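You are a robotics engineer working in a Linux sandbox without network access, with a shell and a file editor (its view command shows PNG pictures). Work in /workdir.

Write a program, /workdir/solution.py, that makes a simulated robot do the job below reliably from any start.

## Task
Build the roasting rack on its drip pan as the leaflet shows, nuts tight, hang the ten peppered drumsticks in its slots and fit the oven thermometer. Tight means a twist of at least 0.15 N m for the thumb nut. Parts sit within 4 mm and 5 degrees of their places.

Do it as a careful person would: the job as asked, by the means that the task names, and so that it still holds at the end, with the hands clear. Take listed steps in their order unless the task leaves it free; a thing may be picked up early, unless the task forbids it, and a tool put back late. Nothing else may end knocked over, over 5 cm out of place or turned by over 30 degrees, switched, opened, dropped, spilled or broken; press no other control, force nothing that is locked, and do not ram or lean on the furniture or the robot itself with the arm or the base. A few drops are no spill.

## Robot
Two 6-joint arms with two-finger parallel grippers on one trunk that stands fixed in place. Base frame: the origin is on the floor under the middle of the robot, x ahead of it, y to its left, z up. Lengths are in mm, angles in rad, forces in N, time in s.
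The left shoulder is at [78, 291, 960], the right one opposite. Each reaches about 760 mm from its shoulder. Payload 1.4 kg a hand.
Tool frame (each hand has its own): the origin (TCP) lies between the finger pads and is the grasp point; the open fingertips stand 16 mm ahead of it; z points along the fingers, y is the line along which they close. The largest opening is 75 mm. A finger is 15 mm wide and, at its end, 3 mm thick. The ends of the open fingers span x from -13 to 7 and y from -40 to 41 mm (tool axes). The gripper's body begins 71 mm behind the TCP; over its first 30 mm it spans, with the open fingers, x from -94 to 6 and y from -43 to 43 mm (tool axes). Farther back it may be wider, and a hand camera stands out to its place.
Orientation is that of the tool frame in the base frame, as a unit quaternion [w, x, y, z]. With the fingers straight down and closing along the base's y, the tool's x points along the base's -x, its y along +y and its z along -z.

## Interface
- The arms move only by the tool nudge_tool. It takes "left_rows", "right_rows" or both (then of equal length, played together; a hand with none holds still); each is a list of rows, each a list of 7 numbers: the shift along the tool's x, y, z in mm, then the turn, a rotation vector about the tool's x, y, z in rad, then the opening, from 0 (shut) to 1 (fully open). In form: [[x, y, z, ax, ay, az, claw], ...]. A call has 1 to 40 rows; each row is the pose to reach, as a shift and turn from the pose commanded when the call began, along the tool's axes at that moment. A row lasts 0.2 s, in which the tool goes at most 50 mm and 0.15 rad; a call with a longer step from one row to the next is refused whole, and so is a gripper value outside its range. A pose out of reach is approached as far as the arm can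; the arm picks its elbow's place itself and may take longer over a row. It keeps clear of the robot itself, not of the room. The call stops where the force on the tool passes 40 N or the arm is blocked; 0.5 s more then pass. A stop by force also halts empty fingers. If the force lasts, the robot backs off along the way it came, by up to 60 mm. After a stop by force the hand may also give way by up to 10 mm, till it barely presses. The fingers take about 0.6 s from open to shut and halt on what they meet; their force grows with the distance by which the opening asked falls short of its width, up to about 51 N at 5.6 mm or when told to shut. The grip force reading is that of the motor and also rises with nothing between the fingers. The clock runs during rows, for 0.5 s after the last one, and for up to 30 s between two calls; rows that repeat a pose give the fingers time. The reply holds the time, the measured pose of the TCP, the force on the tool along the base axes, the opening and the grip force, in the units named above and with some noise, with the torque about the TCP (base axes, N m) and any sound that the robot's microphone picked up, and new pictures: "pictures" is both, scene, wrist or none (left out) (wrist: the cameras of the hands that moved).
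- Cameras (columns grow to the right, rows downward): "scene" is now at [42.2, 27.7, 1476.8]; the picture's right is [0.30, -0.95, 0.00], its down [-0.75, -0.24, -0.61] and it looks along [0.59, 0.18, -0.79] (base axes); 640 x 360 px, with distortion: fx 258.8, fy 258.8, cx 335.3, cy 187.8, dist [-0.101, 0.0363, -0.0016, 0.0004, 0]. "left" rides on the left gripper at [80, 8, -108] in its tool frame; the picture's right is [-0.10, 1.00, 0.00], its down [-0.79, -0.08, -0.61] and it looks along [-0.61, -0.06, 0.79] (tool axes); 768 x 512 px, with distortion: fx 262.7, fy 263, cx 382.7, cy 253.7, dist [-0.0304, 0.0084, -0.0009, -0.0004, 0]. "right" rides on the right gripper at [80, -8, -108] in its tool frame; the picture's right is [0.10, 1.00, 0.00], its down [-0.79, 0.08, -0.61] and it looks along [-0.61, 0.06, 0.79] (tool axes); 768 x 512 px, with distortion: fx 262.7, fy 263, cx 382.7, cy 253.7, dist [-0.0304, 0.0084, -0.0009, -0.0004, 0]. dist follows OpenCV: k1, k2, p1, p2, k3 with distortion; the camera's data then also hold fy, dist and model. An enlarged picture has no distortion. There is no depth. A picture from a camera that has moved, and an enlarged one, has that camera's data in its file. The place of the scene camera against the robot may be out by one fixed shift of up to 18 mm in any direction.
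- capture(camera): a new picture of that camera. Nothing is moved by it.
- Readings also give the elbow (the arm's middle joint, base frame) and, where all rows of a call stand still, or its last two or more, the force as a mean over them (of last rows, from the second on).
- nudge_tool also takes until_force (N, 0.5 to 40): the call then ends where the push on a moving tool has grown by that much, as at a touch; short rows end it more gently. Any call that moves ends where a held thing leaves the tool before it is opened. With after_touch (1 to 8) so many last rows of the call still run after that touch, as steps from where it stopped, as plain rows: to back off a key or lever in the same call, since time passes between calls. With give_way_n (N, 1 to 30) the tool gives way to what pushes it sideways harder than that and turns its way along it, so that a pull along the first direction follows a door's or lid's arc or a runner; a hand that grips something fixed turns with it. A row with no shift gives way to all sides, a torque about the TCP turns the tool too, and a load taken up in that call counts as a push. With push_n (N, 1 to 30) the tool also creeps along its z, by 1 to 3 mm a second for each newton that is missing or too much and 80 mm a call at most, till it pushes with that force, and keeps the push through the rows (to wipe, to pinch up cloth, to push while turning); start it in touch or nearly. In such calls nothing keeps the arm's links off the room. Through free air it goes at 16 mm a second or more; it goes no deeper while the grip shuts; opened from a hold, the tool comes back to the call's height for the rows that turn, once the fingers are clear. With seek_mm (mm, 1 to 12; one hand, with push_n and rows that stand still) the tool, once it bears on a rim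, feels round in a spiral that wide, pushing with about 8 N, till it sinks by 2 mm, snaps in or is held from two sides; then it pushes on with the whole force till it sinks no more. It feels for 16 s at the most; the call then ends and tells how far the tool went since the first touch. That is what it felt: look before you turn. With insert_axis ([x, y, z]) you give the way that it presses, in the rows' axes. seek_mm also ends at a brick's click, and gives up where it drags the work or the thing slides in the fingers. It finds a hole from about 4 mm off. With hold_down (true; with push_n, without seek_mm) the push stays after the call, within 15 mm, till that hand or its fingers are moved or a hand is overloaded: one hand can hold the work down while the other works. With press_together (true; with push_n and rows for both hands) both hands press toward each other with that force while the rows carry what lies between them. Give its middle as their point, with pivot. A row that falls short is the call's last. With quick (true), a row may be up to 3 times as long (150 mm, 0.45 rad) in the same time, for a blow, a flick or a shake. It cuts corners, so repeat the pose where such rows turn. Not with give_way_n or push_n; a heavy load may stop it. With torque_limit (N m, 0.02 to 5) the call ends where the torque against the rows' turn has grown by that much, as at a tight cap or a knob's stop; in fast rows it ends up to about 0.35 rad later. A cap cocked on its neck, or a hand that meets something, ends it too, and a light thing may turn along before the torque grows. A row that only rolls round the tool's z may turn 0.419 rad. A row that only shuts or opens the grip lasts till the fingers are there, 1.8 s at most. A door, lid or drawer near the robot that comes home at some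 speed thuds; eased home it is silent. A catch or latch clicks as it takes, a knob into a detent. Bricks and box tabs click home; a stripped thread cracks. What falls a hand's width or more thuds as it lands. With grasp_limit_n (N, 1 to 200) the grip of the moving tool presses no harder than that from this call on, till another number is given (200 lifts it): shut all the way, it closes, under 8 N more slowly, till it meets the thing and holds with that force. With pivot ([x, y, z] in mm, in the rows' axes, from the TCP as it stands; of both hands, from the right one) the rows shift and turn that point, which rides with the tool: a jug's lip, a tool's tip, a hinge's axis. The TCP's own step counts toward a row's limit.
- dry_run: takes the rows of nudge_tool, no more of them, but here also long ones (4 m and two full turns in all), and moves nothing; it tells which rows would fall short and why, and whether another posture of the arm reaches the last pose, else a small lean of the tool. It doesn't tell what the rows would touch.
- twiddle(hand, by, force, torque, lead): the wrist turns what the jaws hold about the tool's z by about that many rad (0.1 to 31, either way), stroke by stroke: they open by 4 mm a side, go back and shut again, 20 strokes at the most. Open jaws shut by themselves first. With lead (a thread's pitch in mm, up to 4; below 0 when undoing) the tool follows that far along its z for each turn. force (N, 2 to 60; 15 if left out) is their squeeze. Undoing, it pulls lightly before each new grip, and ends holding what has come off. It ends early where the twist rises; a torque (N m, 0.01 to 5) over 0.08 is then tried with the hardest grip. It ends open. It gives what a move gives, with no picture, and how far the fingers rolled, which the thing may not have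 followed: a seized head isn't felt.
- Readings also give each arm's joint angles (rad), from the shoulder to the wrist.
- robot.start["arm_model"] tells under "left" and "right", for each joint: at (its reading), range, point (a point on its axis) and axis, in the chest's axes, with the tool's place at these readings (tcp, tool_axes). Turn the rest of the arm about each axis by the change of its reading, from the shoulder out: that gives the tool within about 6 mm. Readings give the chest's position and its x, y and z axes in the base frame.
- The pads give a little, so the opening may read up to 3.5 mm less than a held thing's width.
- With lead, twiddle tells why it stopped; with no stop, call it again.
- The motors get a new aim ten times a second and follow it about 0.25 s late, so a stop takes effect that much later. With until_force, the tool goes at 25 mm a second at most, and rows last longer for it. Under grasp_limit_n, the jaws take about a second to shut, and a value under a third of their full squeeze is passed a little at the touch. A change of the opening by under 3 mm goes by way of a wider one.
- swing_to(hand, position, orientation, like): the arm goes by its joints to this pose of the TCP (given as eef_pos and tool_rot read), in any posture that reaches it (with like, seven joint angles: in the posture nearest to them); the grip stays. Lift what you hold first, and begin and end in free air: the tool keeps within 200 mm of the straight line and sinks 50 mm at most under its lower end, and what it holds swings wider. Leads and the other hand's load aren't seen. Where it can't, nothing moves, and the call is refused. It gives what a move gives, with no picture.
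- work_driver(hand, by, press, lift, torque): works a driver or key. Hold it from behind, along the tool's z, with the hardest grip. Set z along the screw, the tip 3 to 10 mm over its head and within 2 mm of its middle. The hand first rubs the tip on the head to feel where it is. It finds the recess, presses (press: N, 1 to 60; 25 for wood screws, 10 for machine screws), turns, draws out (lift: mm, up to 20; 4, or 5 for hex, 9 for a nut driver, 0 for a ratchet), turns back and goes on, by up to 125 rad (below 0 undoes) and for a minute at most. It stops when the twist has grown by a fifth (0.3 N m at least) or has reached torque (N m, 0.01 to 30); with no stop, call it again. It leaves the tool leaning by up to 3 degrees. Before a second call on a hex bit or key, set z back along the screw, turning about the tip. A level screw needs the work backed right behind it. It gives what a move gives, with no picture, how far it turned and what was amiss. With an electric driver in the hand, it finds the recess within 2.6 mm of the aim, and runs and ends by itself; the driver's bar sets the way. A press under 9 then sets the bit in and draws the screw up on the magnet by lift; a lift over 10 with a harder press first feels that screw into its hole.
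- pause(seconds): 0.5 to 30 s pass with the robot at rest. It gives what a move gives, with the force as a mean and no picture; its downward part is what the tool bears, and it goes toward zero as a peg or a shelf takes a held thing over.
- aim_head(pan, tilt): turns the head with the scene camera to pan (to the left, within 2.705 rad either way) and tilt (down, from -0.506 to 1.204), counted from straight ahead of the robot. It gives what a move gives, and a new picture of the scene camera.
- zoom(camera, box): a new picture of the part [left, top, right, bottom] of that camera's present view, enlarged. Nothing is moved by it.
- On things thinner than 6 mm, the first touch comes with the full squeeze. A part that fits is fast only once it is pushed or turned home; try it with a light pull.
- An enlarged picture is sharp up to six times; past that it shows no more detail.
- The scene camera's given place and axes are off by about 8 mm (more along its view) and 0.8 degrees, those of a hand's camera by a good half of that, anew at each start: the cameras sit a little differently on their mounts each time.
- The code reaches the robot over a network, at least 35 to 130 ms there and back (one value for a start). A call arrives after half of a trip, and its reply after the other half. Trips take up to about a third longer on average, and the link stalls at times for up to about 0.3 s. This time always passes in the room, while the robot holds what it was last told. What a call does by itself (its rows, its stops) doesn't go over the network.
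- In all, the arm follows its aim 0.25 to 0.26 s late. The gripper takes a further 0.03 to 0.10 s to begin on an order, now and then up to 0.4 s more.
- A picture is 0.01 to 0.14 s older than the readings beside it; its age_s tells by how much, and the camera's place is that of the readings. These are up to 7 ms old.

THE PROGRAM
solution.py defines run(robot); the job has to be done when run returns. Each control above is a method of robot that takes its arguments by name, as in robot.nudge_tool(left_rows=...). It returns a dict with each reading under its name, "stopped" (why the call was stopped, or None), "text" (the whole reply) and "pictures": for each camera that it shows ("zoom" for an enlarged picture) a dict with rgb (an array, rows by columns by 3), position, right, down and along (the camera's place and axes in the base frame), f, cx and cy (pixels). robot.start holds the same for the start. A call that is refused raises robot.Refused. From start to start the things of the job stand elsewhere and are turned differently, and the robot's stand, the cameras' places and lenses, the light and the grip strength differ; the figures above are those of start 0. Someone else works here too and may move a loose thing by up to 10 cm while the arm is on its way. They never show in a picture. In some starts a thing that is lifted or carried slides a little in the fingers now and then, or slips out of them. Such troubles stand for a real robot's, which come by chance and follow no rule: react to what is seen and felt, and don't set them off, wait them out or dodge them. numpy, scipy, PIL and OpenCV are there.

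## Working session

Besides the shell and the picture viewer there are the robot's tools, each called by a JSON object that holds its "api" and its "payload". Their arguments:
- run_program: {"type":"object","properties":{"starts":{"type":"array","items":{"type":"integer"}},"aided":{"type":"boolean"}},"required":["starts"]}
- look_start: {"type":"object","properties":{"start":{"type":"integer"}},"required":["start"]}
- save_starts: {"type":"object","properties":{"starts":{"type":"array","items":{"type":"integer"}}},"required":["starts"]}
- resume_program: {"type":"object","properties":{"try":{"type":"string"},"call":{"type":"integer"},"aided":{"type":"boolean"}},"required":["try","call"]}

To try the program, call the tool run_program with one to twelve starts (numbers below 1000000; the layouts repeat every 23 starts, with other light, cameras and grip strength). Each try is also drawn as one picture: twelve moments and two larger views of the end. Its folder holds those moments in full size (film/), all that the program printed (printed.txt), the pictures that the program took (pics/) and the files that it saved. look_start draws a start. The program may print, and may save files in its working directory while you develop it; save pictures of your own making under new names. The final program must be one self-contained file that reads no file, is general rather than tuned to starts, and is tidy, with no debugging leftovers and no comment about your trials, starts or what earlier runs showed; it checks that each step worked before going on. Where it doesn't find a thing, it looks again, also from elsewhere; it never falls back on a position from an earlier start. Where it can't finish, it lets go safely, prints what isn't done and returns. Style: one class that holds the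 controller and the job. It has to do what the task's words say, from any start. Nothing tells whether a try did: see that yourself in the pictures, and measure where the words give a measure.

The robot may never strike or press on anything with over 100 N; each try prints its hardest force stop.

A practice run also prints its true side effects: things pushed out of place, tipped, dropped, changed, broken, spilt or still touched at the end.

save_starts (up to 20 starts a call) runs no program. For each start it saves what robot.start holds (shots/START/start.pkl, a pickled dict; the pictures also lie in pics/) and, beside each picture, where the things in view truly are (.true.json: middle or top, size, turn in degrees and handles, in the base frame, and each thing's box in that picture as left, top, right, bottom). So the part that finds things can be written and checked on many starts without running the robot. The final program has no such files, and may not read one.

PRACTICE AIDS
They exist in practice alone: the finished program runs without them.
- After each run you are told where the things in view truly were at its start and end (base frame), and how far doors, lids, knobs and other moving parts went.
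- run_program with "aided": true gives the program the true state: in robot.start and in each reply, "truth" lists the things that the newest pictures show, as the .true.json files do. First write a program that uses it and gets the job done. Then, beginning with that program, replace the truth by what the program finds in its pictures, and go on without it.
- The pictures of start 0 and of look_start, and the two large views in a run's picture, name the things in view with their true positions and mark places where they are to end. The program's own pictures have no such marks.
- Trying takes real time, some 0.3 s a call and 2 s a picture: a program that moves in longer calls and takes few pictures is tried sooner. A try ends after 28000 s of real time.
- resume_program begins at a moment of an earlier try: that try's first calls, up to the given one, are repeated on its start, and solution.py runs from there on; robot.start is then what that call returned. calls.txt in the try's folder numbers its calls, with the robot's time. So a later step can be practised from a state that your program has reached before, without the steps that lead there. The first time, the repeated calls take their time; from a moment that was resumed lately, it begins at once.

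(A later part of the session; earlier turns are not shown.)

```bash
cd /workdir/src; cat d_arm.py e_look.py
```

```text
class Trouble(Exception):
    """A step that did not work."""


class RackBuilder:
    def __init__(self, robot):
        self.robot, self.troubles = robot, (Trouble, robot.Refused)
        self.random = np.random.default_rng(1)
        self.site = self.table = self.leaflet = self.pan = self.head_error = np.eye(4)
        self.gains = {camera: np.ones(3) for camera in HANDS + ("scene",)}
        self.obstacles = {}
        self.parts = []
        self.vain_spots = []
        self.arms = {hand: Record(errors=ERROR_PRIOR[0].copy(), covariance=np.diag(ERROR_PRIOR[1] ** 2),
                                  opening=FULL_OPENING, direction=np.zeros(6), trim=np.zeros((2, 6)), seen_at=None,
                                  in_step=True, part=None, hold=None, grip_width=None, source=None, lifted=None) for hand in HANDS}
        self.note(robot.start)
        for hand, arm in self.arms.items():
            arm.command = arm.read
            arm.mount = inverse(arm.read) @ camera_pose(robot.start["pictures"][hand])

    # The arms' readings, and where the arms truly are

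    def call(self, control, **arguments):
        return self.note(getattr(self.robot, control)(**arguments))

    def note(self, reply):
        for hand, arm in self.arms.items():
            if hand + "_eef_pos" in reply:
                axes = Rotation.from_quat(np.roll(reply[hand + "_tool_rot"], -1)).as_matrix()
                arm.read = frame(reply[hand + "_eef_pos"], axes)
                arm.width = reply[hand + "_gripper_width"]
                arm.force, arm.torque = np.array(reply[hand + "_ft_force"]), np.array(reply[hand + "_wrist_torque"])
        return reply

    def load(self, hand):
        part = self.arms[hand].part
        return 0.0 if part is None else part.kind.weight

    def held(self, hand, tools=None):
        """The held part's pose, now or at these tool poses."""
        arm = self.arms[hand]
        tools = self.tool(hand) if tools is None else tools
        return hanging(knuckle_of(tools @ arm.hold), tools[..., :3, 1]) if arm.part.kind is DRUMSTICK else tools @ arm.hold

    def motor_joints(self, hand):
        return joints_for(shifted(self.arms[hand].read, -SHOULDER[hand]))

    def lead(self, hand):
        """How far each joint's command is ahead of the joint."""
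        return joints_for(shifted(self.arms[hand].command, -SHOULDER[hand])) - self.motor_joints(hand)

    def joint_errors(self, hand, joints, lead, errors=None):
        errors = self.arms[hand].errors if errors is None else errors
        offset, sag, slack, lag, passing = errors[:30].reshape(5, 6)
        torques = gravity_torques(joints, self.load(hand))
        return offset + passing + sag * torques + slack * np.tanh(torques / 0.1) + lag * np.tanh(lead / 0.003)

    def joints(self, hand, errors=None):
        joints = self.motor_joints(hand)
        return joints + self.joint_errors(hand, joints, self.lead(hand), errors)

    def shoulder(self, hand, errors=None):
        errors = self.arms[hand].errors if errors is None else errors
        return inverse(self.site) @ frame(SHOULDER[hand] + errors[SHOULDER_SHIFT])

    def tool(self, hand, errors=None):
        return self.shoulder(hand, errors) @ link_frames(self.joints(hand, errors))[-1]

    def camera(self, hand, errors=None):
        errors = self.arms[hand].errors if errors is None else errors
        return self.tool(hand, errors) @ nudged(self.arms[hand].mount, errors[MOUNT])

    def solve(self, hand, poses):
        return joints_for(inverse(self.shoulder(hand)) @ poses)

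    def margin(self, hand, joints):
        return np.minimum(joint_margin(joints), joint_margin(joints - self.arms[hand].errors[:6]))

    # Planning

    def boxes(self, skip=()):
        """The things around, without the fixtures of these names and without these parts."""
        boxes = [each for name, group in self.obstacles.items() if name not in skip for each in group]
        for part in self.parts:
            if part.pose is not None and not any(part is other for other in skip):
                boxes += part_boxes(part.kind, part.pose)
        return boxes

    def clearance(self, hand, joints, boxes, opening, graded=False):
        """For each set of joint angles: the least gap between the boxes and the arm with its load.

        Graded, the load is left out, and a gap counts for less the farther it is from the fingertips."""
        frames, part = self.shoulder(hand) @ np.array(link_frames(joints)), self.arms[hand].part
        groups = [(frames[link], balls) for link, balls in ARM_BALLS + ((6, gripper_balls(hand, opening)),)]
        if part is not None and not graded:
            groups.append((self.held(hand, frames[6]), part_balls(part.kind, np.eye(4))))
        centres = np.concatenate([placed(poses, balls[:, :3]) for poses, balls in groups], -2)
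        gaps = distances(centres, boxes) - np.concatenate([balls[:, 3] for _, balls in groups])
        if graded:
            gaps /= 1 + np.minimum(np.linalg.norm(centres - placed(frames[6], [(0, 0, 12)]), axis=-1), 200) / 70
        return gaps.min(-1)

    def strain(self, hand, ways, boxes, opening, least=2.0):
        """How tight each way, a stack of tool poses, is for the arm; infinite where it cannot be taken."""
        joints = self.solve(hand, ways)
        margin = self.margin(hand, joints).min(-1)
        room = np.where(margin > 0.07, 8.0, -1)
        for k in range(ways.shape[1]):
            left = np.flatnonzero(room > least)
            for some in np.array_split(left, len(left) // 500 + 1) if len(left) else ():
                room[some] = np.minimum(room[some], self.clearance(hand, joints[some, k], boxes, opening, graded=True))
        awkward = 0.25 * np.abs(joints[:, 0, 4:]).sum(1) + 2 * np.exp(-np.maximum(margin, 0) / 0.12)
        return np.where(room > least, 6 / np.maximum(room, 0.5) + awkward, np.inf)

    def route(self, hand, goal):
        """Corner points, as joint angles, of a free way to the goal."""
        lever = np.array([450, 450, 400, 250, 170, 110])
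        ends = np.array([self.joints(hand), goal])
        around = self.boxes(), max(self.arms[hand].opening, self.arms[hand].width)
        tightness = self.clearance(hand, ends, *around) - 1.5

        def free(joints):
            away = np.linalg.norm((joints[:, None] - ends) * lever, axis=2)
            return self.clearance(hand, joints, *around) > np.minimum(16, (tightness + 0.06 * away).min(1))

        def passable(a, b):
            return free(np.linspace(a, b, int(np.linalg.norm((b - a) * lever) / 18) + 3)).all()

        if passable(*ends):
            return ends
        scatter = self.random.normal(size=(400, 6)) * self.random.choice([40, 80, 160], (400, 1)) / lever
        nodes = ends[0] + (ends[1] - ends[0]) * np.clip(self.random.uniform(-0.4, 1.4, (400, 1)), 0, 1) + scatter
        tools = link_frames(np.linspace(*ends, 5))[-1]
        lifts = np.array([(back, up) for back in (0, 50) for up in (25, 50, 90, 130, 170, 220)])
        lifted = shifted(tools[:, None], lifts[:, 1:] * UP - lifts[:, :1] * tools[:, None, :3, 2])
        nodes = np.vstack([joints_for(lifted.reshape(-1, 4, 4)), nodes])
        nodes = nodes[self.margin(hand, nodes) > 0.07]
        nodes = np.vstack([ends, nodes[free(nodes)]])
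        lengths = np.linalg.norm((nodes[:, None] - nodes) * lever, axis=2) + 40
        checked = set()
        for _ in range(400):
            previous = dijkstra(lengths, indices=1, return_predecessors=True)[1]
            way = [0]
            while way[-1] > 1 or len(way) == 1:
                way.append(previous[way[-1]])
            if way[-1] != 1:
                break
            for a, b in zip(way, way[1:]):
                if (a, b) not in checked and not passable(nodes[a], nodes[b]):
                    lengths[a, b] = lengths[b, a] = np.inf
                    break
                checked.add((a, b))
            else:
                return nodes[way]
        raise Trouble("no free way for the %s arm" % hand)

    # Moving

    def send(self, hand, commands, **options):
        """Plays commanded tool poses, given in the base frame."""
        arm = self.arms[hand]
        limit = np.array([48, 0.145]) * (3 if options.get("quick") else 1)
        poses = [arm.command]
        for pose in commands:
            step = np.linalg.norm(difference(pose, poses[-1]).reshape(2, 3), axis=1)
            poses.extend(between(poses[-1], pose, int((step / limit).max()) + 1))
        poses, reply = np.array(poses[1:]), None
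        while len(poses):
            relative = inverse(arm.command) @ poses[:40]
            turns = turn_of(relative[:, :3, :3])
            count = np.argmax(np.r_[np.linalg.norm(turns, axis=1) > 2.8, True])
            rows = np.c_[relative[:, :3, 3], turns, np.full(len(turns), arm.opening / FULL_OPENING)][:count]
            reply = self.call("nudge_tool", **{hand + "_rows": rows.tolist()}, **options)
            arm.command, poses = poses[count - 1], poses[count:]
            if reply["stopped"] or "short" in reply["text"]:
                arm.command, arm.in_step = arm.read, False
                break
        return reply

    def follow(self, hand, path, learn=0.3, opening=None, onward=False, press=0.0, **options):
        """Goes along true joint angles, leading each joint by its friction and its errors, and learns a share of its miss.

        An opening is set first. Onward, a joint is only turned round where the path itself turns it.
        The tool presses down with the given force on what it meets along the path."""
        arm, load = self.arms[hand], self.load(hand)
        if np.isnan(path).any():
            raise Trouble("a way leaves the %s arm's reach" % hand)
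        if not arm.in_step:
            self.get_in_step(hand)
        start = last = path[0] if onward else self.joints(hand)
        directions = []
        for joints in path:
            moving = np.abs(joints - last) > 4e-4
            arm.direction, last = np.where(moving, np.sign(joints - last), arm.direction), np.where(moving, joints, last)
            directions.append(arm.direction)
        directions = np.array(directions)
        motors = path - self.joint_errors(hand, path - arm.errors[:6], directions)
        motors += directions * friction_play(gravity_torques(motors, load)) + load_lead(motors, load - press / 9.81)
        motors += np.where(directions > 0, arm.trim[1], arm.trim[0])
        commands = list(shifted(link_frames(motors)[-1], SHOULDER[hand]))
        if opening not in (None, arm.opening):
            arm.opening, commands = opening, [arm.command] + commands
        reply = self.send(hand, commands, **options)
        if reply["stopped"]:
            raise Trouble("the %s arm was stopped: %s" % (hand, reply["stopped"]))
        if learn and arm.in_step:
            miss = np.clip(path[-1] - self.joints(hand), -0.02, 0.02) * (np.abs(path - start).max(0) > 4e-4)
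            arm.trim[(arm.direction > 0).astype(int), np.arange(6)] += learn * miss
            arm.trim = np.clip(arm.trim, -0.03, 0.03)

    def get_in_step(self, hand):
        """After a stop the commanded pose is unknown; this sets it anew."""
        arm = self.arms[hand]
        joints, sign = self.motor_joints(hand), MIRROR[hand]
        like = [sign * joints[0], joints[1], 0, joints[2], joints[3], sign * joints[4] + np.pi / 2, sign * joints[5]]
        pose = arm.read
        try:
            self.call("swing_to", hand=hand, position=pose[:3, 3].tolist(), like=[float(v) for v in like],
                      orientation=np.roll(Rotation.from_matrix(pose[:3, :3]).as_quat(), 1).tolist())
            arm.command, arm.in_step = pose, True
        except self.robot.Refused:
            arm.in_step = False

    def travel(self, hand, goal, pace=1.0):
        """Takes the tool to a pose, or the arm to joint angles, through free air."""
        goal = goal if goal.ndim == 1 else self.solve(hand, goal)
        if self.margin(hand, goal) < 0.02:
            raise Trouble("a pose is out of the %s arm's reach" % hand)
        corners, path = self.route(hand, goal), []
        for a, b in zip(corners, corners[1:]):
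            tools = link_frames(np.linspace(a, b, 9))[-1]
            steps = np.array([np.linalg.norm(difference(*pair).reshape(2, 3), axis=1) for pair in zip(tools, tools[1:])])
            count = int(8 * (steps / [44, 0.13]).max() / pace) + 1
            shares = np.r_[0.4, np.arange(1, count) + 0.2, count, count + 0.4] / (count + 0.4)
            path.extend(a + (b - a) * shares[:, None])
        self.follow(hand, np.array(path + path[-1:]))

    def glide(self, hand, goal):
        """Goes along a straight line if that is free, which keeps the jaws level."""
        joints = self.solve(hand, between(self.tool(hand), goal, 16))
        if self.margin(hand, joints).min() > 0.03 and self.clearance(hand, joints, self.boxes(), self.arms[hand].width).min() > 2:
            self.slide(hand, goal, step=24)
        else:
            self.travel(hand, goal, pace=0.6)

    def slide(self, hand, goal, step=12.0, learn=0.3):
        """Takes the tool along a straight line."""
        start = self.tool(hand)
        length, angle = np.linalg.norm(difference(goal, start).reshape(2, 3), axis=1)
        path = self.solve(hand, between(start, goal, int(max(length, angle * 300) / step) + 1))
        if self.margin(hand, path)[-1] < 0:
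            raise Trouble("a line leaves the %s arm's reach" % hand)
        self.follow(hand, np.vstack([path[0] + 0.7 * (self.joints(hand) - path[0]), path]), learn)

    def settle(self, hand, goal, tolerance, tips=((0, 0, 10),), tries=3, height=1.0):
        """Creeps down to a pose, each joint from one side only, until these points of the tool are where the goal has them."""
        end, above = self.solve(hand, shifted(goal, np.array([[0], [5]]) * UP))
        sides = np.where(np.abs(above - end) < 1e-5, -self.arms[hand].direction, np.sign(above - end))
        path = end + sides * np.maximum(np.abs(above - end), 0.007) * np.r_[1, np.linspace(1, 0, 9)][:, None]
        for _ in range(tries):
            self.follow(hand, path, learn=0.7)
            if np.linalg.norm((placed(goal, tips) - placed(self.tool(hand), tips)) * [1, 1, height], axis=1).max() < tolerance:
                break

    def plumb(self, hand, tool, start, end, step=2.5):
        """Goes straight down or up from one height over a tool pose to another."""
        heights = np.linspace(start, end, int(abs(end - start) / step) + 2)
        self.follow(hand, self.solve(hand, shifted(tool, heights[:, None] * UP)), learn=0, onward=True)

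    def set_jaws(self, hand, opening, force=None):
        """Opens the jaws to a width, or shuts them with a force; returns the width that they reach."""
        arm = self.arms[hand]
        arm.opening = float(np.clip(opening, 0, FULL_OPENING))
        self.send(hand, [arm.command], **({} if force is None else {"grasp_limit_n": force}))
        return arm.width
< truncated lines 278-294 >
...sockets))])
        edges = [fixed[in_sight(eye, fixed[:, :3], self.boxes(skip=UNSEEN))]]
        for part in self.parts:
            if part.pose is not None and part.kind.landmark and (loose or part.fitted):
                outline = part_edges(part.kind, part.pose, eye, 4)[::part.kind.landmark]
                edges.append(outline[in_sight(eye, outline[:, :3], self.boxes(skip=UNSEEN + (part,)))])
        return np.vstack(edges)

    def covered(self, camera, view):
        """The view, with what the robot and its load hide of it masked out."""
        for hand, arm in self.arms.items():
            frames = self.shoulder(hand) @ np.array(link_frames(self.joints(hand)))
            groups = ARM_BALLS + ((1, balls_along((0, 0, 0), (0, 0, 264), 45, 7)), (6, gripper_balls(hand, arm.width)))
            if camera == hand:
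                groups = ((6, gripper_balls(hand, arm.width)[:-7]),)
                if arm.part is not None:
                    groups += ((6, part_balls(arm.part.kind, inverse(frames[6]) @ self.held(hand))),)
            for link, balls in groups if camera in (hand, "scene") else ():
                cover(view.mask, view, placed(frames[link], balls[:, :3]), balls[:, 3] + 4)
        return view

    def picture(self, hand):
        picture = self.call("capture", camera=hand)["pictures"][hand]
        self.arms[hand].read = camera_pose(picture) @ inverse(self.arms[hand].mount)
        return self.covered(hand, make_view(picture, self.camera(hand), self.gains[hand]))

    def balance(self, camera, views):
        """Takes the colour cast out of a camera's pictures, by the colour of the mat."""
        border = rectangle_edges((0, 0, MAT_TOP), np.subtract(MAT_HALF, 10), 6, 10)[:, :3]
        border = border[np.abs(border[:, 1]) > 110]
        colours = np.vstack([sample(view.soft, project(view, border))[in_view(view, project(view, border))] for view in views]) + 1
        self.gains[camera] = self.gains[camera] * np.clip(MAT_COLOUR / np.median(colours / colours[:, 1:2], 0), 0.8, 1.25)

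    def zoomed(self, camera, view, middle, half):
        size = np.array(view.image.shape[1::-1], float)
        middle = np.clip(middle, half, size - half)
        window = [int(v) for v in np.r_[middle - half, middle + half]]
        picture = self.call("zoom", camera=camera, box=window)["pictures"]["zoom"]
        return self.covered(camera, make_view(picture, view.pose, self.gains[camera]))

    def enlarged(self, camera, view, points, most=5.0):
        """An enlarged picture of these points, from a camera that has not moved since the view."""
        size = np.array(view.image.shape[1::-1], float)
        pixels = project(view, np.asarray(points, float))
        half = size / 2 * np.clip((np.ptp(pixels, axis=0) / size).max(), 1 / most, 0.9)
        return self.zoomed(camera, view, (pixels.min(0) + pixels.max(0)) / 2, half)

    def panorama(self, points):
        """A sharp picture of these points from the head, joined from enlarged ones."""
        view, times = self.survey(points), 3.6
        size = np.array(view.image.shape[1::-1], float)
        pixels = project(view, np.asarray(points, float))
        low, high = np.maximum(pixels.min(0), 0), np.minimum(pixels.max(0), size)
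        counts = np.ceil((high - low) * times / size * 1.05)
        focal, centre = view.focal * times, (view.centre - low) * times
        image = cv2.warpAffine(view.image, np.c_[times * np.eye(2), -low * times], tuple(int(v) for v in (high - low) * times))
        for tile in np.array(grid(*map(np.arange, counts))).T:
            part = self.zoomed("scene", view, low + (high - low) * (tile + 0.5) / counts, size / 2 / times)
            ratio = focal / part.focal
            cv2.warpAffine(part.image, np.c_[ratio * np.eye(2), centre - ratio * part.centre], image.shape[1::-1], image,
                           cv2.INTER_LINEAR, cv2.BORDER_TRANSPARENT)
        picture = {"rgb": image, "f": focal, "cx": centre[0], "cy": centre[1]}
        return self.covered("scene", make_view(picture, view.pose, self.gains["scene"]))

    def learn_errors(self, hand, slopes, fit):
        """Takes over a fit of some quantities that depend on the arm's errors by these slopes."""
        arm = self.arms[hand]
        expected = slopes @ arm.covariance @ slopes.T
        gain = arm.covariance @ slopes.T @ np.linalg.inv(expected)
        arm.errors = arm.errors + gain @ fit.values
        arm.covariance = arm.covariance - gain @ (expected - fit.covariance) @ gain.T

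    def rough_matches(self, view, edges, spread):
        """A few changes of a camera's pose that put the edges about where the red of the mat ends."""
        best, edges = np.zeros((1, 6)), edges[::len(edges) // 200 + 1]
        for share, blur in ((1.2, 9), (0.45, 5), (0.2, 3), (0.1, 2)):
            changes = best[self.random.integers(len(best), size=4000)]
            changes = changes + share * self.random.multivariate_normal(np.zeros(6), spread, 4000)
            poses = frame(view.pose[:3, 3] + changes[:, :3], turn(changes[:, 3:]) @ view.pose[:3, :3])
            scores = edge_scores(view, edge_field(redness(view), blur), edges_at(view.pose @ inverse(poses), edges))
            best = changes[np.argsort(-scores)[:40]]
        return best[:12:3]

    def look(self, hand):
        """A picture from a hand, matched to the kit; the match corrects the model of the arm."""
        arm = self.arms[hand]
        view = self.picture(hand)
        joints = self.motor_joints(hand)
        if arm.seen_at is not None:
            kept = np.ones(len(arm.errors))
            kept[PASSING] = np.exp(-0.05 - 2 * np.abs(joints - arm.seen_at).max())
            arm.errors = arm.errors * kept
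            arm.covariance = arm.covariance * np.outer(kept, kept) + np.diag((1 - kept ** 2) * ERROR_PRIOR[1] ** 2)
        arm.seen_at = joints
        pose = view.pose = self.camera(hand)
        slopes = np.array([difference(self.camera(hand, arm.errors + 1e-4 * probe), pose) / 1e-4
                           for probe in np.eye(len(arm.errors))]).T
        spread = slopes @ arm.covariance @ slopes.T
        doubt = np.sqrt(np.trace(spread[3:, 3:]) + np.trace(spread[:3, :3]) / 250 ** 2)
        edges = thinned(view, self.landmarks(pose[:3, 3]))

        def attempt(covariance, start, reaches):
            return fit_edges([view], lambda change, _: edges_at(pose @ inverse(nudged(pose, change)), edges),
                             slopes @ covariance @ slopes.T, reaches, start)

        fit = attempt(arm.covariance, None, (5, 3, 2))
        if doubt > 1.0 * DEG:
            fits = [attempt(arm.covariance, start, (7, 5, 3, 2, 2)) for start in self.rough_matches(view, edges, spread)]
            fit = max([fit] + fits, key=lambda each: each.hits)
        elif fit.share < 0.72:
            wider = arm.covariance.copy()
            wider[PASSING, PASSING] += np.diag(3 * ERROR_PRIOR[1, PASSING]) ** 2
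            second = attempt(wider, None, (12, 8, 5, 3, 2))
            if second.hits > max(45, 1.15 * fit.hits) and second.share > 0.55:
                fit, arm.covariance = second, wider
        view.matched = fit.hits >= 35 and fit.share > 0.5
        if "unexplored" not in self.obstacles and (not view.matched or fit.share < 0.58 or np.linalg.norm(fit.values[:3]) > 8):
            self.track_site()
        if view.matched:
            self.learn_errors(hand, slopes, fit)
            view.pose = self.camera(hand)
        return view

    def sight_site(self):
        """Finds the mat and the pan with the head camera. Gives their pose in the site frame so far, and the view from there."""
        for pan, tilt in ((0, 1.0), (0.25, 0.95), (-0.25, 0.95)):
            picture = self.call("aim_head", pan=pan, tilt=tilt)["pictures"]["scene"]
            view = self.covered("scene", make_view(picture, inverse(self.site) @ camera_pose(picture), self.gains["scene"]))
            edges, mat = self.landmarks(view.pose[:3, 3], loose=False), np.eye(4)
            for shift, angle, counts, blur in ((12, 3 * DEG, (14, 22, 5), 4), (4, DEG, (3, 3, 3), 2.5)):
                x, y, yaw = grid(*(np.arange(-count, count + 1) for count in counts))
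                poses = mat @ frame(shift * np.c_[x, y, 0 * x], spin(2, angle * yaw))
                mat = poses[np.argmax(edge_scores(view, edge_field(redness(view), blur), edges_at(poses, edges[::2])))]
            edges = self.landmarks(placed(inverse(mat), [view.pose[:3, 3]])[0], loose=False)
            level = mat @ frame((0, 0, MAT_TOP))
            fit = fit_edges([view], lambda change, _: edges_at(nudged(level, change) @ frame((0, 0, -MAT_TOP)), edges),
                            [20, 20, 12, 0.7 * DEG, 0.7 * DEG, 3 * DEG], (8, 5, 3, 2, 2))
            if fit.share > 0.5:
                mat = nudged(mat, fit.values * [1, 1, 0, 0, 0, 1])
                view.error = frame((0, 0, MAT_TOP)) @ inverse(nudged(level, fit.values)) @ mat
                view.pose = view.error @ inverse(mat) @ view.pose
                return mat, view
        raise Trouble("the mat with the pan is not in sight")

    def track_site(self):
        """Makes sure that the mat lies where it did; if it has been moved, the site frame follows it."""
        mat, view = self.sight_site()
        if np.linalg.norm(difference(mat, np.eye(4)) * [1, 1, 1, 0, 0, 300]) < 12:
            return
        self.site, self.table, self.head_error = self.site @ mat, inverse(mat) @ self.table, view.error
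        self.place_room()
        for part in self.parts:
            if part.pose is not None and (np.abs(middle_of(part.kind, part.pose)[:2]) > MAT_HALF).any():
                part.pose = inverse(mat) @ part.pose
        for arm in self.arms.values():
            arm.covariance[SHOULDER_SHIFT, SHOULDER_SHIFT] += np.diag([4, 4, 0]) ** 2
            arm.covariance[0, 0] += (0.4 * DEG) ** 2
        raise Trouble("the mat has been moved")

    def place_room(self):
        """Records the obstacles that do not move with the mat."""
        chest = frame(np.mean([self.shoulder(hand)[:3, 3] for hand in HANDS], 0), self.site[:3, :3].T)
        self.obstacles.update(robot=robot_boxes(chest), leaflet=[block((-8, -216, -160), (305, 216, 8), self.table @ self.leaflet)],
                              ground=[block((-240, -620, 600), (600, 620, TABLE_TOP - BRUSH), self.table),
                                      block((*np.negative(MAT_HALF), 700), (*MAT_HALF, MAT_TOP - BRUSH))])

    def face(self, points):
        """Turns the head to some points, and gives its view."""
        way = placed(self.site, [np.mean(points, 0)])[0] - HEAD
        picture = self.call("aim_head", pan=float(np.arctan2(way[1], way[0])),
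                            tilt=float(min(1.2, np.arctan2(-way[2], np.hypot(*way[:2])))))["pictures"]["scene"]
        return self.covered("scene", make_view(picture, self.head_error @ inverse(self.site) @ camera_pose(picture), self.gains["scene"]))

    def survey(self, points):
        """The head's view of some points, matched to the kit; the match also tells whether the pan has been pushed."""
        views = [self.face(points)]
        pose = views[0].pose
        views.append(self.enlarged("scene", views[0], points))
        landmarks = self.landmarks(pose[:3, 3])
        shown = {id(view): thinned(view, landmarks) for view in views}

        def pushed(change):
            return frame((*change[6:8], 0), spin(2, change[8]))

        def shape(change, view):
            edges = shown[id(view)]
            on_pan = (np.abs(edges[:, :2] - self.pan[:2, 3]) < np.add(PAN_HALF, 15)).all(1)
            return edges_at(pose @ inverse(nudged(pose, change)), np.where(on_pan[:, None], edges_at(pushed(change), edges), edges))

        fit = fit_edges(views, shape, [3, 3, 3, 0.3 * DEG, 0.3 * DEG, 0.3 * DEG, 2, 2, 0.7 * DEG], (5, 3, 2, 2))
        if fit.hits >= 40:
            views[0].pose = nudged(pose, fit.values)
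            self.head_error = views[0].pose @ inverse(pose) @ self.head_error
            if np.linalg.norm(fit.values[6:] * [1, 1, 150]) > 1.8:
                self.move_pan(pushed(fit.values))
        return views[0]

    def move_pan(self, motion):
        """Records that the pan, with all that is fitted on it, has been pushed by this motion."""
        self.pan = motion @ self.pan
        for part in self.parts:
            if part.fitted:
                part.pose = motion @ part.pose
        (x, y), low = PAN_HALF, TABLE_TOP
        self.obstacles["pan"] = ([block((-x, -y, low), (x, y, PAN_FLOOR), self.pan)]
                                 + [block((-x, side - 2, low), (x, side + 2, PAN_RIM), self.pan) for side in (2 - y, y - 2)]
                                 + [block((end - 2, -y, low), (end + 2, y, PAN_RIM), self.pan) for end in (2 - x, x - 2)])
        self.obstacles["sockets"] = [block((*corner - 10.5, low), (*corner + 10.5, SOCKET_TOP), self.pan) for corner in CORNERS]

    def calibrate(self, hand):
        """Shows the kit to a hand's camera from several postures, then finds the fingers in its pictures."""
        arm, inward = self.arms[hand], MIRROR[hand]
        way = -self.shoulder(hand)[:2, 3]
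        self.set_jaws(hand, FULL_OPENING)
        for attempt in range(3):
            arm.errors, arm.covariance, views = ERROR_PRIOR[0].copy(), np.diag(ERROR_PRIOR[1] ** 2), []
            for aside, out, height, lean, roll, tilt in np.roll(VIEWPOINTS, attempt, 0):
                heading = np.arctan2(way[1], way[0]) - inward * aside * DEG
                origin = self.shoulder(hand)[:3, 3] * [1, 1, 0] + (out * np.cos(heading), out * np.sin(heading), height)
                pose = frame(origin, pointing(heading, lean * DEG) @ spin(0, inward * tilt * DEG) @ spin(2, -inward * roll * DEG))
                if self.strain(hand, pose[None, None], self.boxes(), FULL_OPENING, least=5)[0] < np.inf:
                    self.travel(hand, pose)
                    views.append(self.look(hand))
            if sum(view.matched for view in views) >= max(4, len(views) - 1) and self.find_fingers(hand, views):
                self.balance(hand, views)
                return
        raise Trouble("the %s hand's camera could not be matched to the kit" % hand)

    def find_fingers(self, hand, views):
        arm = self.arms[hand]
        mount, edges = nudged(arm.mount, arm.errors[MOUNT]), finger_edges(arm.width)
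        views = [Record(**{**vars(view), "pose": mount, "mask": None}) for view in views]
        shifts = np.array(grid(*[np.arange(-9, 9.1, 1.2)] * 3)).T
        start = shifts[np.argmax(sum(edge_scores(view, edge_field(view.soft, 1.5), edges_at(frame(-shifts), edges)) for view in views))]
        fit = fit_edges(views, lambda change, _: edges_at(mount @ inverse(nudged(mount, change)), edges),
                        arm.covariance[MOUNT, MOUNT], (3, 2, 2), np.r_[start, 0, 0, 0])
        if fit.share > 0.5:
            self.learn_errors(hand, np.eye(len(arm.errors))[MOUNT], fit)
        return fit.share > 0.5
```

```bash
cd /workdir/src; sed -n 26,184p b_vis.py
```

```text
    """The anticlockwise outline of a level rectangle."""
    edges = []
    for k in range(4):
        a, b = half if k % 2 == 0 else half[::-1]
        side = [line_edges((a, rounding - b, 0), (a, b - rounding, 0), max(2, round(2 * (b - rounding) / step)))]
        if rounding:
            side.append(arc_edges((a - rounding, b - rounding, 0), rounding, np.array([15, 45, 75]) * DEG))
        edges.append(edges_at(frame(centre, spin(2, k * np.pi / 2)), np.vstack(side)))
    return np.vstack(edges)


def edges_at(pose, edges):
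    return np.concatenate([placed(pose, edges[:, :3]), edges[:, 3:] @ np.swapaxes(pose[..., :3, :3], -1, -2)], -1)


def faces(eye, edges):
    """For an anticlockwise level outline: where the wall under it faces the eye."""
    return ((eye - edges[:, :3]) * np.cross(edges[:, 3:], UP)).sum(1) > 0


def plate_outline(step):
    """The plate's top face, with its middle at the origin."""
    side = [(-158, -70)]
    for x in SLOTS[::-1]:
        side += [(x - 13.5, -70), (x - 9, -62), (x - 9, -34), (x + 9, -34), (x + 9, -62), (x + 13.5, -70)]
    side = np.array(side + [(158, -70)])
    return polygon_edges(np.vstack([side, -side]), 0, step)


def camera_pose(picture):
    axes = np.array([picture["right"], picture["down"], picture["along"]], float).T
    return frame(picture["position"], Rotation.from_matrix(axes).as_matrix())


def make_view(picture, pose, gains=1.0):
    """An undistorted picture with its camera, and a soft copy with these gains on its colours."""
    image, focal = np.ascontiguousarray(picture["rgb"]), picture["f"]
    centre = np.array([picture["cx"], picture["cy"]], float)
    if picture.get("dist") is not None:
        ideal = np.array([[focal, 0, centre[0]], [0, focal, centre[1]], [0, 0, 1]])
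        lens = ideal.copy()
        lens[1, 1] = picture.get("fy", focal)
        image = cv2.undistort(image, lens, np.array(picture["dist"], float), None, ideal)
    return Record(image=image, soft=cv2.GaussianBlur(image * np.float32(gains), (0, 0), 0.8), focal=focal, centre=centre,
                  pose=pose, scale=max(1, focal / 263) ** 0.7, mask=np.zeros(image.shape[:2], np.uint8))


def project(view, points):
    local = (points - view.pose[:3, 3]) @ view.pose[:3, :3]
    return view.centre + view.focal * local[..., :2] / np.maximum(local[..., 2:], 1e-3)


def sample(image, pixels):
    flat = np.clip(pixels, -9, 9999).reshape(-1, 2).astype(np.float32)
    rows = np.resize(flat, (len(flat) // 1000 + 1, 1000, 2))
    values = cv2.remap(image, rows, None, cv2.INTER_LINEAR, borderMode=cv2.BORDER_REPLICATE)
    return values.reshape((-1,) + image.shape[2:])[:len(flat)].reshape(pixels.shape[:-1] + image.shape[2:])


def in_view(view, pixels, border=3):
    height, width = view.image.shape[:2]
    inside = ((pixels > border) & (pixels < np.array([width, height]) - 1 - border)).all(-1)
    return inside if view.mask is None else inside & (sample(view.mask, pixels) == 0)


def project_edges(view, edges):
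    """The pixels of edges, and unit normals that point to their right as seen in the picture."""
    pixels = project(view, edges[..., :3])
    along = project(view, edges[..., :3] + 0.3 * edges[..., 3:]) - pixels
    return pixels, unit(along)[..., ::-1] * [-1, 1]


def thinned(view, edges):
    """The edges in view, without those that crowd together in the picture."""
    pixels = project(view, edges[:, :3])
    first = np.unique(pixels // 5, axis=0, return_index=True)[1]
    return edges[first[in_view(Record(image=view.image, mask=None), pixels[first], -40)]]


def match_edges(view, edges, reach):
    """For each edge, the strongest step in colour within reach of it."""
    reach = np.ceil(reach * view.scale)
    pixels, normals = project_edges(view, edges)
    seen = in_view(view, pixels, reach + 2)
    offsets = np.arange(-reach - 1, reach + 1.01, 0.5)
    across = pixels[:, None] + offsets[:, None] * normals[:, None]
    profile = sum(sample(view.soft, across + k * normals[:, None, ::-1] * [1, -1]) for k in (-1.5, 0, 1.5)) / 3
    steps, offsets = np.linalg.norm(profile[:, 2:] - profile[:, :-2], axis=2), offsets[1:-1]
    best = np.clip(np.argmax(steps * np.exp(-0.5 * (offsets / reach) ** 2), 1), 1, len(offsets) - 2)
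    before, peak, after = (steps[np.arange(len(best)), best + k] for k in (-1, 0, 1))
    offset = offsets[best] + 0.5 * np.clip(0.5 * (before - after) / np.minimum(before - 2 * peak + after, -1e-6), -1, 1)
    return pixels + normals * offset[:, None], normals, seen, seen & (peak > 4) & (np.abs(offset) < reach - 0.5)


def fit_edges(views, shape, spread, reaches=(6, 3, 2), start=None):
    """Finds the parameters at which shape(parameters, view) lies on the edges in the views.

    The spread is that of the parameters about zero, as deviations or as a covariance."""
    spread = np.asarray(spread, float)
    covariance = spread if spread.ndim == 2 else np.diag(spread ** 2)
    prior, probes = np.linalg.inv(covariance), np.diag(np.sqrt(np.diag(covariance)) * 1e-3)
    values = np.zeros(len(prior)) if start is None else np.array(start, float)
    for reach in reaches:
        matches = [match_edges(view, shape(values, view), reach) for view in views]

        def misses(at):
            return np.concatenate([((project(view, shape(at, view)[:, :3]) - pixels) * normals).sum(1)[found] / view.scale
                                   for view, (pixels, normals, _, found) in zip(views, matches)])

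        miss = misses(values)
        slopes = np.array([(misses(values + probe) - miss) / probe.sum() for probe in probes]).T
        step = np.zeros(len(values))
        for width in np.geomspace(reach / 2, max(0.3, reach / 6), 6):
            weights = 1 / (1 + ((miss + slopes @ step) / width) ** 2) / (0.1 + len(miss) / 200)
            information = slopes.T @ (slopes * weights[:, None])
            step = -np.linalg.solve(information + prior, slopes.T @ (weights * miss) + prior @ values)
        values = values + step
    hits = int((np.abs(miss + slopes @ step) < 0.9).sum())
    return Record(values=values, covariance=np.linalg.inv(information + prior), hits=hits,
                  share=hits / max(1, sum(match[2].sum() for match in matches)))


def redness(view):
    """A picture that is light on the mat, and dark on wood, which is more yellow, and on grey."""
    return 500 * np.clip(cv2.GaussianBlur(np.log(view.soft + 10) @ np.float32([1, -2, 1]), (0, 0), 1), 0.1, 0.3)[..., None]


def finger_edges(opening):
    """The outline of both fingers as the hand's camera sees it, in the tool frame."""
    edges = np.vstack([line_edges((6.3, 2.3, 15), (7, 7.4, -14.4), 10)[:-1], line_edges((7, 7.4, -14.4), (8.2, 23.5, -54.7), 12)[1:-3],
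                       line_edges((7, 0.25, 14.8), (-5.6, -0.3, 16.2), 4), line_edges((-5.6, -0.3, 16.2), (-41, 1.2, -25), 14)[1:],
                       [[6.1, 1.8, 15.4, 0, 1, 0]]]) + [0, opening / 2, 0, 0, 0, 0]
    return np.vstack([edges, edges * [1, -1, 1, 1, -1, 1]])


def edge_field(image, blur):
    """Where a picture has steps in colour, and their direction as a doubled angle."""
    down, across = np.gradient(image, axis=(0, 1))
    strength = (down ** 2 + across ** 2).sum(2) + 64
    field = np.dstack([(across ** 2 - down ** 2).sum(2) / strength, 2 * (across * down).sum(2) / strength])
    return cv2.GaussianBlur(field, (0, 0), blur)


def edge_scores(view, field, edges):
    """For stacks of edges: how much of each stack lies along steps in colour."""
    scores = []
    for part in np.array_split(edges, len(edges) // 2000 + 1):
        pixels, normals = project_edges(view, part)
        doubled = np.stack([normals[..., 0] ** 2 - normals[..., 1] ** 2, 2 * normals[..., 0] * normals[..., 1]], -1)
        scores.append(((sample(field, pixels) * doubled).sum(-1) * in_view(view, pixels)).mean(-1))
    return np.concatenate(scores)


def cover(mask, view, centres, radii):
    """Marks what these balls hide."""
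    depths = (centres - view.pose[:3, 3]) @ view.pose[:3, 2]
    for pixel, radius in zip(project(view, centres[depths > 0]), (view.focal * radii / np.maximum(depths, 30))[depths > 0]):
        cv2.circle(mask, tuple(int(v) for v in np.clip(pixel, -5000, 5000)), int(radius), 255, -1)
    return mask
```

```bash
cd /workdir/src; sed -n 1,105p c_parts.py; echo ......; sed -n 275,285p d_arm.py; sed -n 1,14p e_look.py
```

```text
# The parts. Each has its z axis along its length, pointing up once it is fitted.

def leg_edges(eye, step):
    corners = np.array([[1, 1], [-1, 1], [-1, -1], [1, -1]]) * LEG_HALF
    edges = [line_edges((*corner, 0), (*corner, LEG_LENGTH), int(30 / step) + 2) for corner in corners
             if ((eye[:2] - corner) * corner > 0).any()]
    for z, shows in ((0, eye[2] < 0), (LEG_LENGTH, eye[2] > LEG_LENGTH)):
        end = rectangle_edges((0, 0, z), (LEG_HALF, LEG_HALF), step)
        edges.append(end[faces(eye, end) | shows])
    tip = LEG_LENGTH + STUD_LENGTH
    stud = turned_edges(((LEG_LENGTH + 2, 2.9), (tip, 2.9)), eye, step, ((tip, 2.9),))
    return np.vstack(edges + [stud])


def turned_edges(profile, eye, step, rings):
    """What shows from the eye of a turned shape: the outline of its (height, radius) profile, and these rings."""
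    heights, radii = np.array(profile, float).T
    edges = [np.zeros((0, 6))] + [ring_edges((0, 0, z), radius, int(6 * radius / step) + 4) for z, radius in rings]
    for (low, inner), (high, outer) in zip(profile, profile[1:]):
        cosine = (inner + (eye[2] - low) * (outer - inner) / max(high - low, 1e-3)) / max(np.hypot(*eye[:2]), 1e-3)
        if high - low > 1 and abs(cosine) < 1:
            for angle in np.arctan2(eye[1], eye[0]) + np.array([-1, 1]) * np.arccos(cosine):
                outward = np.array([np.cos(angle), np.sin(angle), 0])
                edges.append(line_edges(inner * outward + low * UP, outer * outward + high * UP, int((high - low) / step) + 1))
    edges = np.vstack(edges)
    sight = eye - edges[:, :3]
    passed = edges[:, None, :3] + (sight / np.linalg.norm(sight, axis=1)[:, None])[:, None] * np.geomspace(1.5, 110, 22)[:, None]
    width = np.interp(passed[..., 2], heights, radii, left=0, right=0)
    hidden = (np.hypot(passed[..., 0], passed[..., 1]) < width - 0.3) & (passed[..., 2] < heights[-1] - 0.1)
    return edges[~hidden.any(1)]


def turned(profile, rings, flatness=1.0):
    """The outline function of a turned shape, which may be flattened along its x axis."""
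    sizes = np.array([flatness, 1, 1])
    return lambda eye, step: turned_edges(profile, eye / sizes, step, rings) * np.tile(sizes, 2)


def plate_edges(eye, step):
    outline = plate_outline(3 * step)
    boss = turned_edges(((0, BOSS_RADIUS), (BOSS_HEIGHT, BOSS_RADIUS)), eye, step, ((BOSS_HEIGHT, BOSS_RADIUS),))
    return np.vstack([outline[~faces(eye, outline)], boss] + [ring_edges((*corner, 0), 4, 10) for corner in CORNERS])


def socket_edges(eye, step):
    return np.vstack([rectangle_edges((0, 0, 0), (half, half), step) for half in (10.5, 6.6)])


def best_guess(random, sight, tips, misses):
    """The change of a part's place that is most likely to let its tips in, after they were stopped at these offsets.

    The place is least sure along the line of sight."""
    if not misses:
        return np.zeros(6)
    along = unit(sight * [1, 1, 0])
    spread = np.array([np.r_[1.0 * along, 0, 0, 0], np.r_[0.65 * np.cross(UP, along), 0, 0, 0], [0, 0, 0, 0, 0, 0.003]])
    changes = random.normal(size=(1500, 3)) * random.choice([1, 1, 2.2], (1500, 1)) @ spread
    offsets = changes[:, None, :2] + changes[:, None, 5:] * np.cross(UP, tips)[:, :2]

    def chances(tried):
        return 0.85 * np.exp(-np.linalg.norm(offsets - tried[:, None], axis=-1).max(-1) ** 4)

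    return changes[np.argmax(chances(offsets[:300]) @ np.prod(1 - chances(np.array(misses)), 0))]


def golden(colour):
    return colour[..., 2] < 0.42 * colour[..., 1]


def grey(colour):
    return (colour[..., 1] > 0.85 * colour[..., 0]) & (colour[..., 2] > 0.85 * colour[..., 1])


def pale(colour):
    bright = colour[..., 1] > 0.6 * np.percentile(colour[..., 1], 99)
    return bright & (colour[..., 1] > 0.75 * colour[..., 0]) & (colour[..., 2] > 0.73 * colour[..., 1])


def red(colour):
    return (colour[..., 1] < 0.75 * colour[..., 0]) & (colour[..., 2] > 0.8 * colour[..., 1])


def holds_on(solids, grips, spins=(0,)):
    """Ways to hold a part, as tool poses in its frame, in runs of leans from 0 to 350 degrees.

    A grip is: which solid, the height on the axis, the width there, how far ahead of the TCP it lies, a cost,
    and the degrees by which the jaws are tilted toward the part's axis, if they are."""
    rows, about, lean = grid(np.arange(len(grips)), np.array(spins) * DEG, np.arange(0, 360, 10) * DEG)
    solid, height, width, depth, cost, tilt = np.array([(*grip, 0)[:6] for grip in grips], float)[rows].T
    tools = frame(height[:, None] * UP, spin(0, tilt * DEG) @ pointing(about, lean)) @ frame(-depth[:, None] * UP)
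    for k, tool in enumerate(tools):
        balls = gripper_balls("left", width[k] + 3)
        others = [box(frame((0, 0, z)), half, radius) for j, (z, half, radius) in enumerate(solids) if j != solid[k]]
        own = [box(frame((0, 0, z)), half, radius) for z, half, radius in solids]
        centres = placed(tool, balls[:, :3])
        gaps = np.where(balls[:, 2] < -60, distances(centres, own) - 4, distances(centres, others)) - balls[:, 3]
        cost[k] += np.inf if gaps.min() < 2 else 0
    return Record(tools=tools, heights=height, widths=width, costs=cost)


def planned(part, hold, tool, end, place, final):
    """A move: a part is taken at a tool pose and brought, at another, to a place. The holds of both hands are counted through."""
    holds = part.kind.holds
    hand, hold = divmod(hold, len(holds.costs))
......
        arm.opening = float(np.clip(opening, 0, FULL_OPENING))
        self.send(hand, [arm.command], **({} if force is None else {"grasp_limit_n": force}))
        return arm.width

    def park(self, but=None):
        """Takes the arms out of the way, but for one."""
        for hand in HANDS:
            resting = np.array([-MIRROR[hand] * 1.1, -0.1, 1.55, 1.1, 0, 0])
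            if hand != but and np.abs(self.joints(hand) - resting).max() > 0.15:
                self.travel(hand, resting)

    # Looking

    def landmarks(self, eye, loose=True):
        """The edges of the kit that show from this place, with or without those of the loose parts."""
        mat = rectangle_edges((0, 0, MAT_TOP), MAT_HALF, 14, 18)
        mat[faces(eye, mat), 2] = TABLE_TOP + 2
        rim = rectangle_edges((0, 0, PAN_RIM), PAN_HALF, 10, 12)
        sockets = [rectangle_edges((*corner, SOCKET_TOP), (10.5, 10.5), 5) for corner in CORNERS]
        fixed = np.vstack([mat[np.abs(mat[:, 1]) > 100], edges_at(self.pan, np.vstack([rim[~faces(eye, rim)]] + sockets))])
        edges = [fixed[in_sight(eye, fixed[:, :3], self.boxes(skip=UNSEEN))]]
        for part in self.parts:
            if part.pose is not None and part.kind.landmark and (loose or part.fitted):
                outline = part_edges(part.kind, part.pose, eye, 4)[::part.kind.landmark]
                edges.append(outline[in_sight(eye, outline[:, :3], self.boxes(skip=UNSEEN + (part,)))])
```

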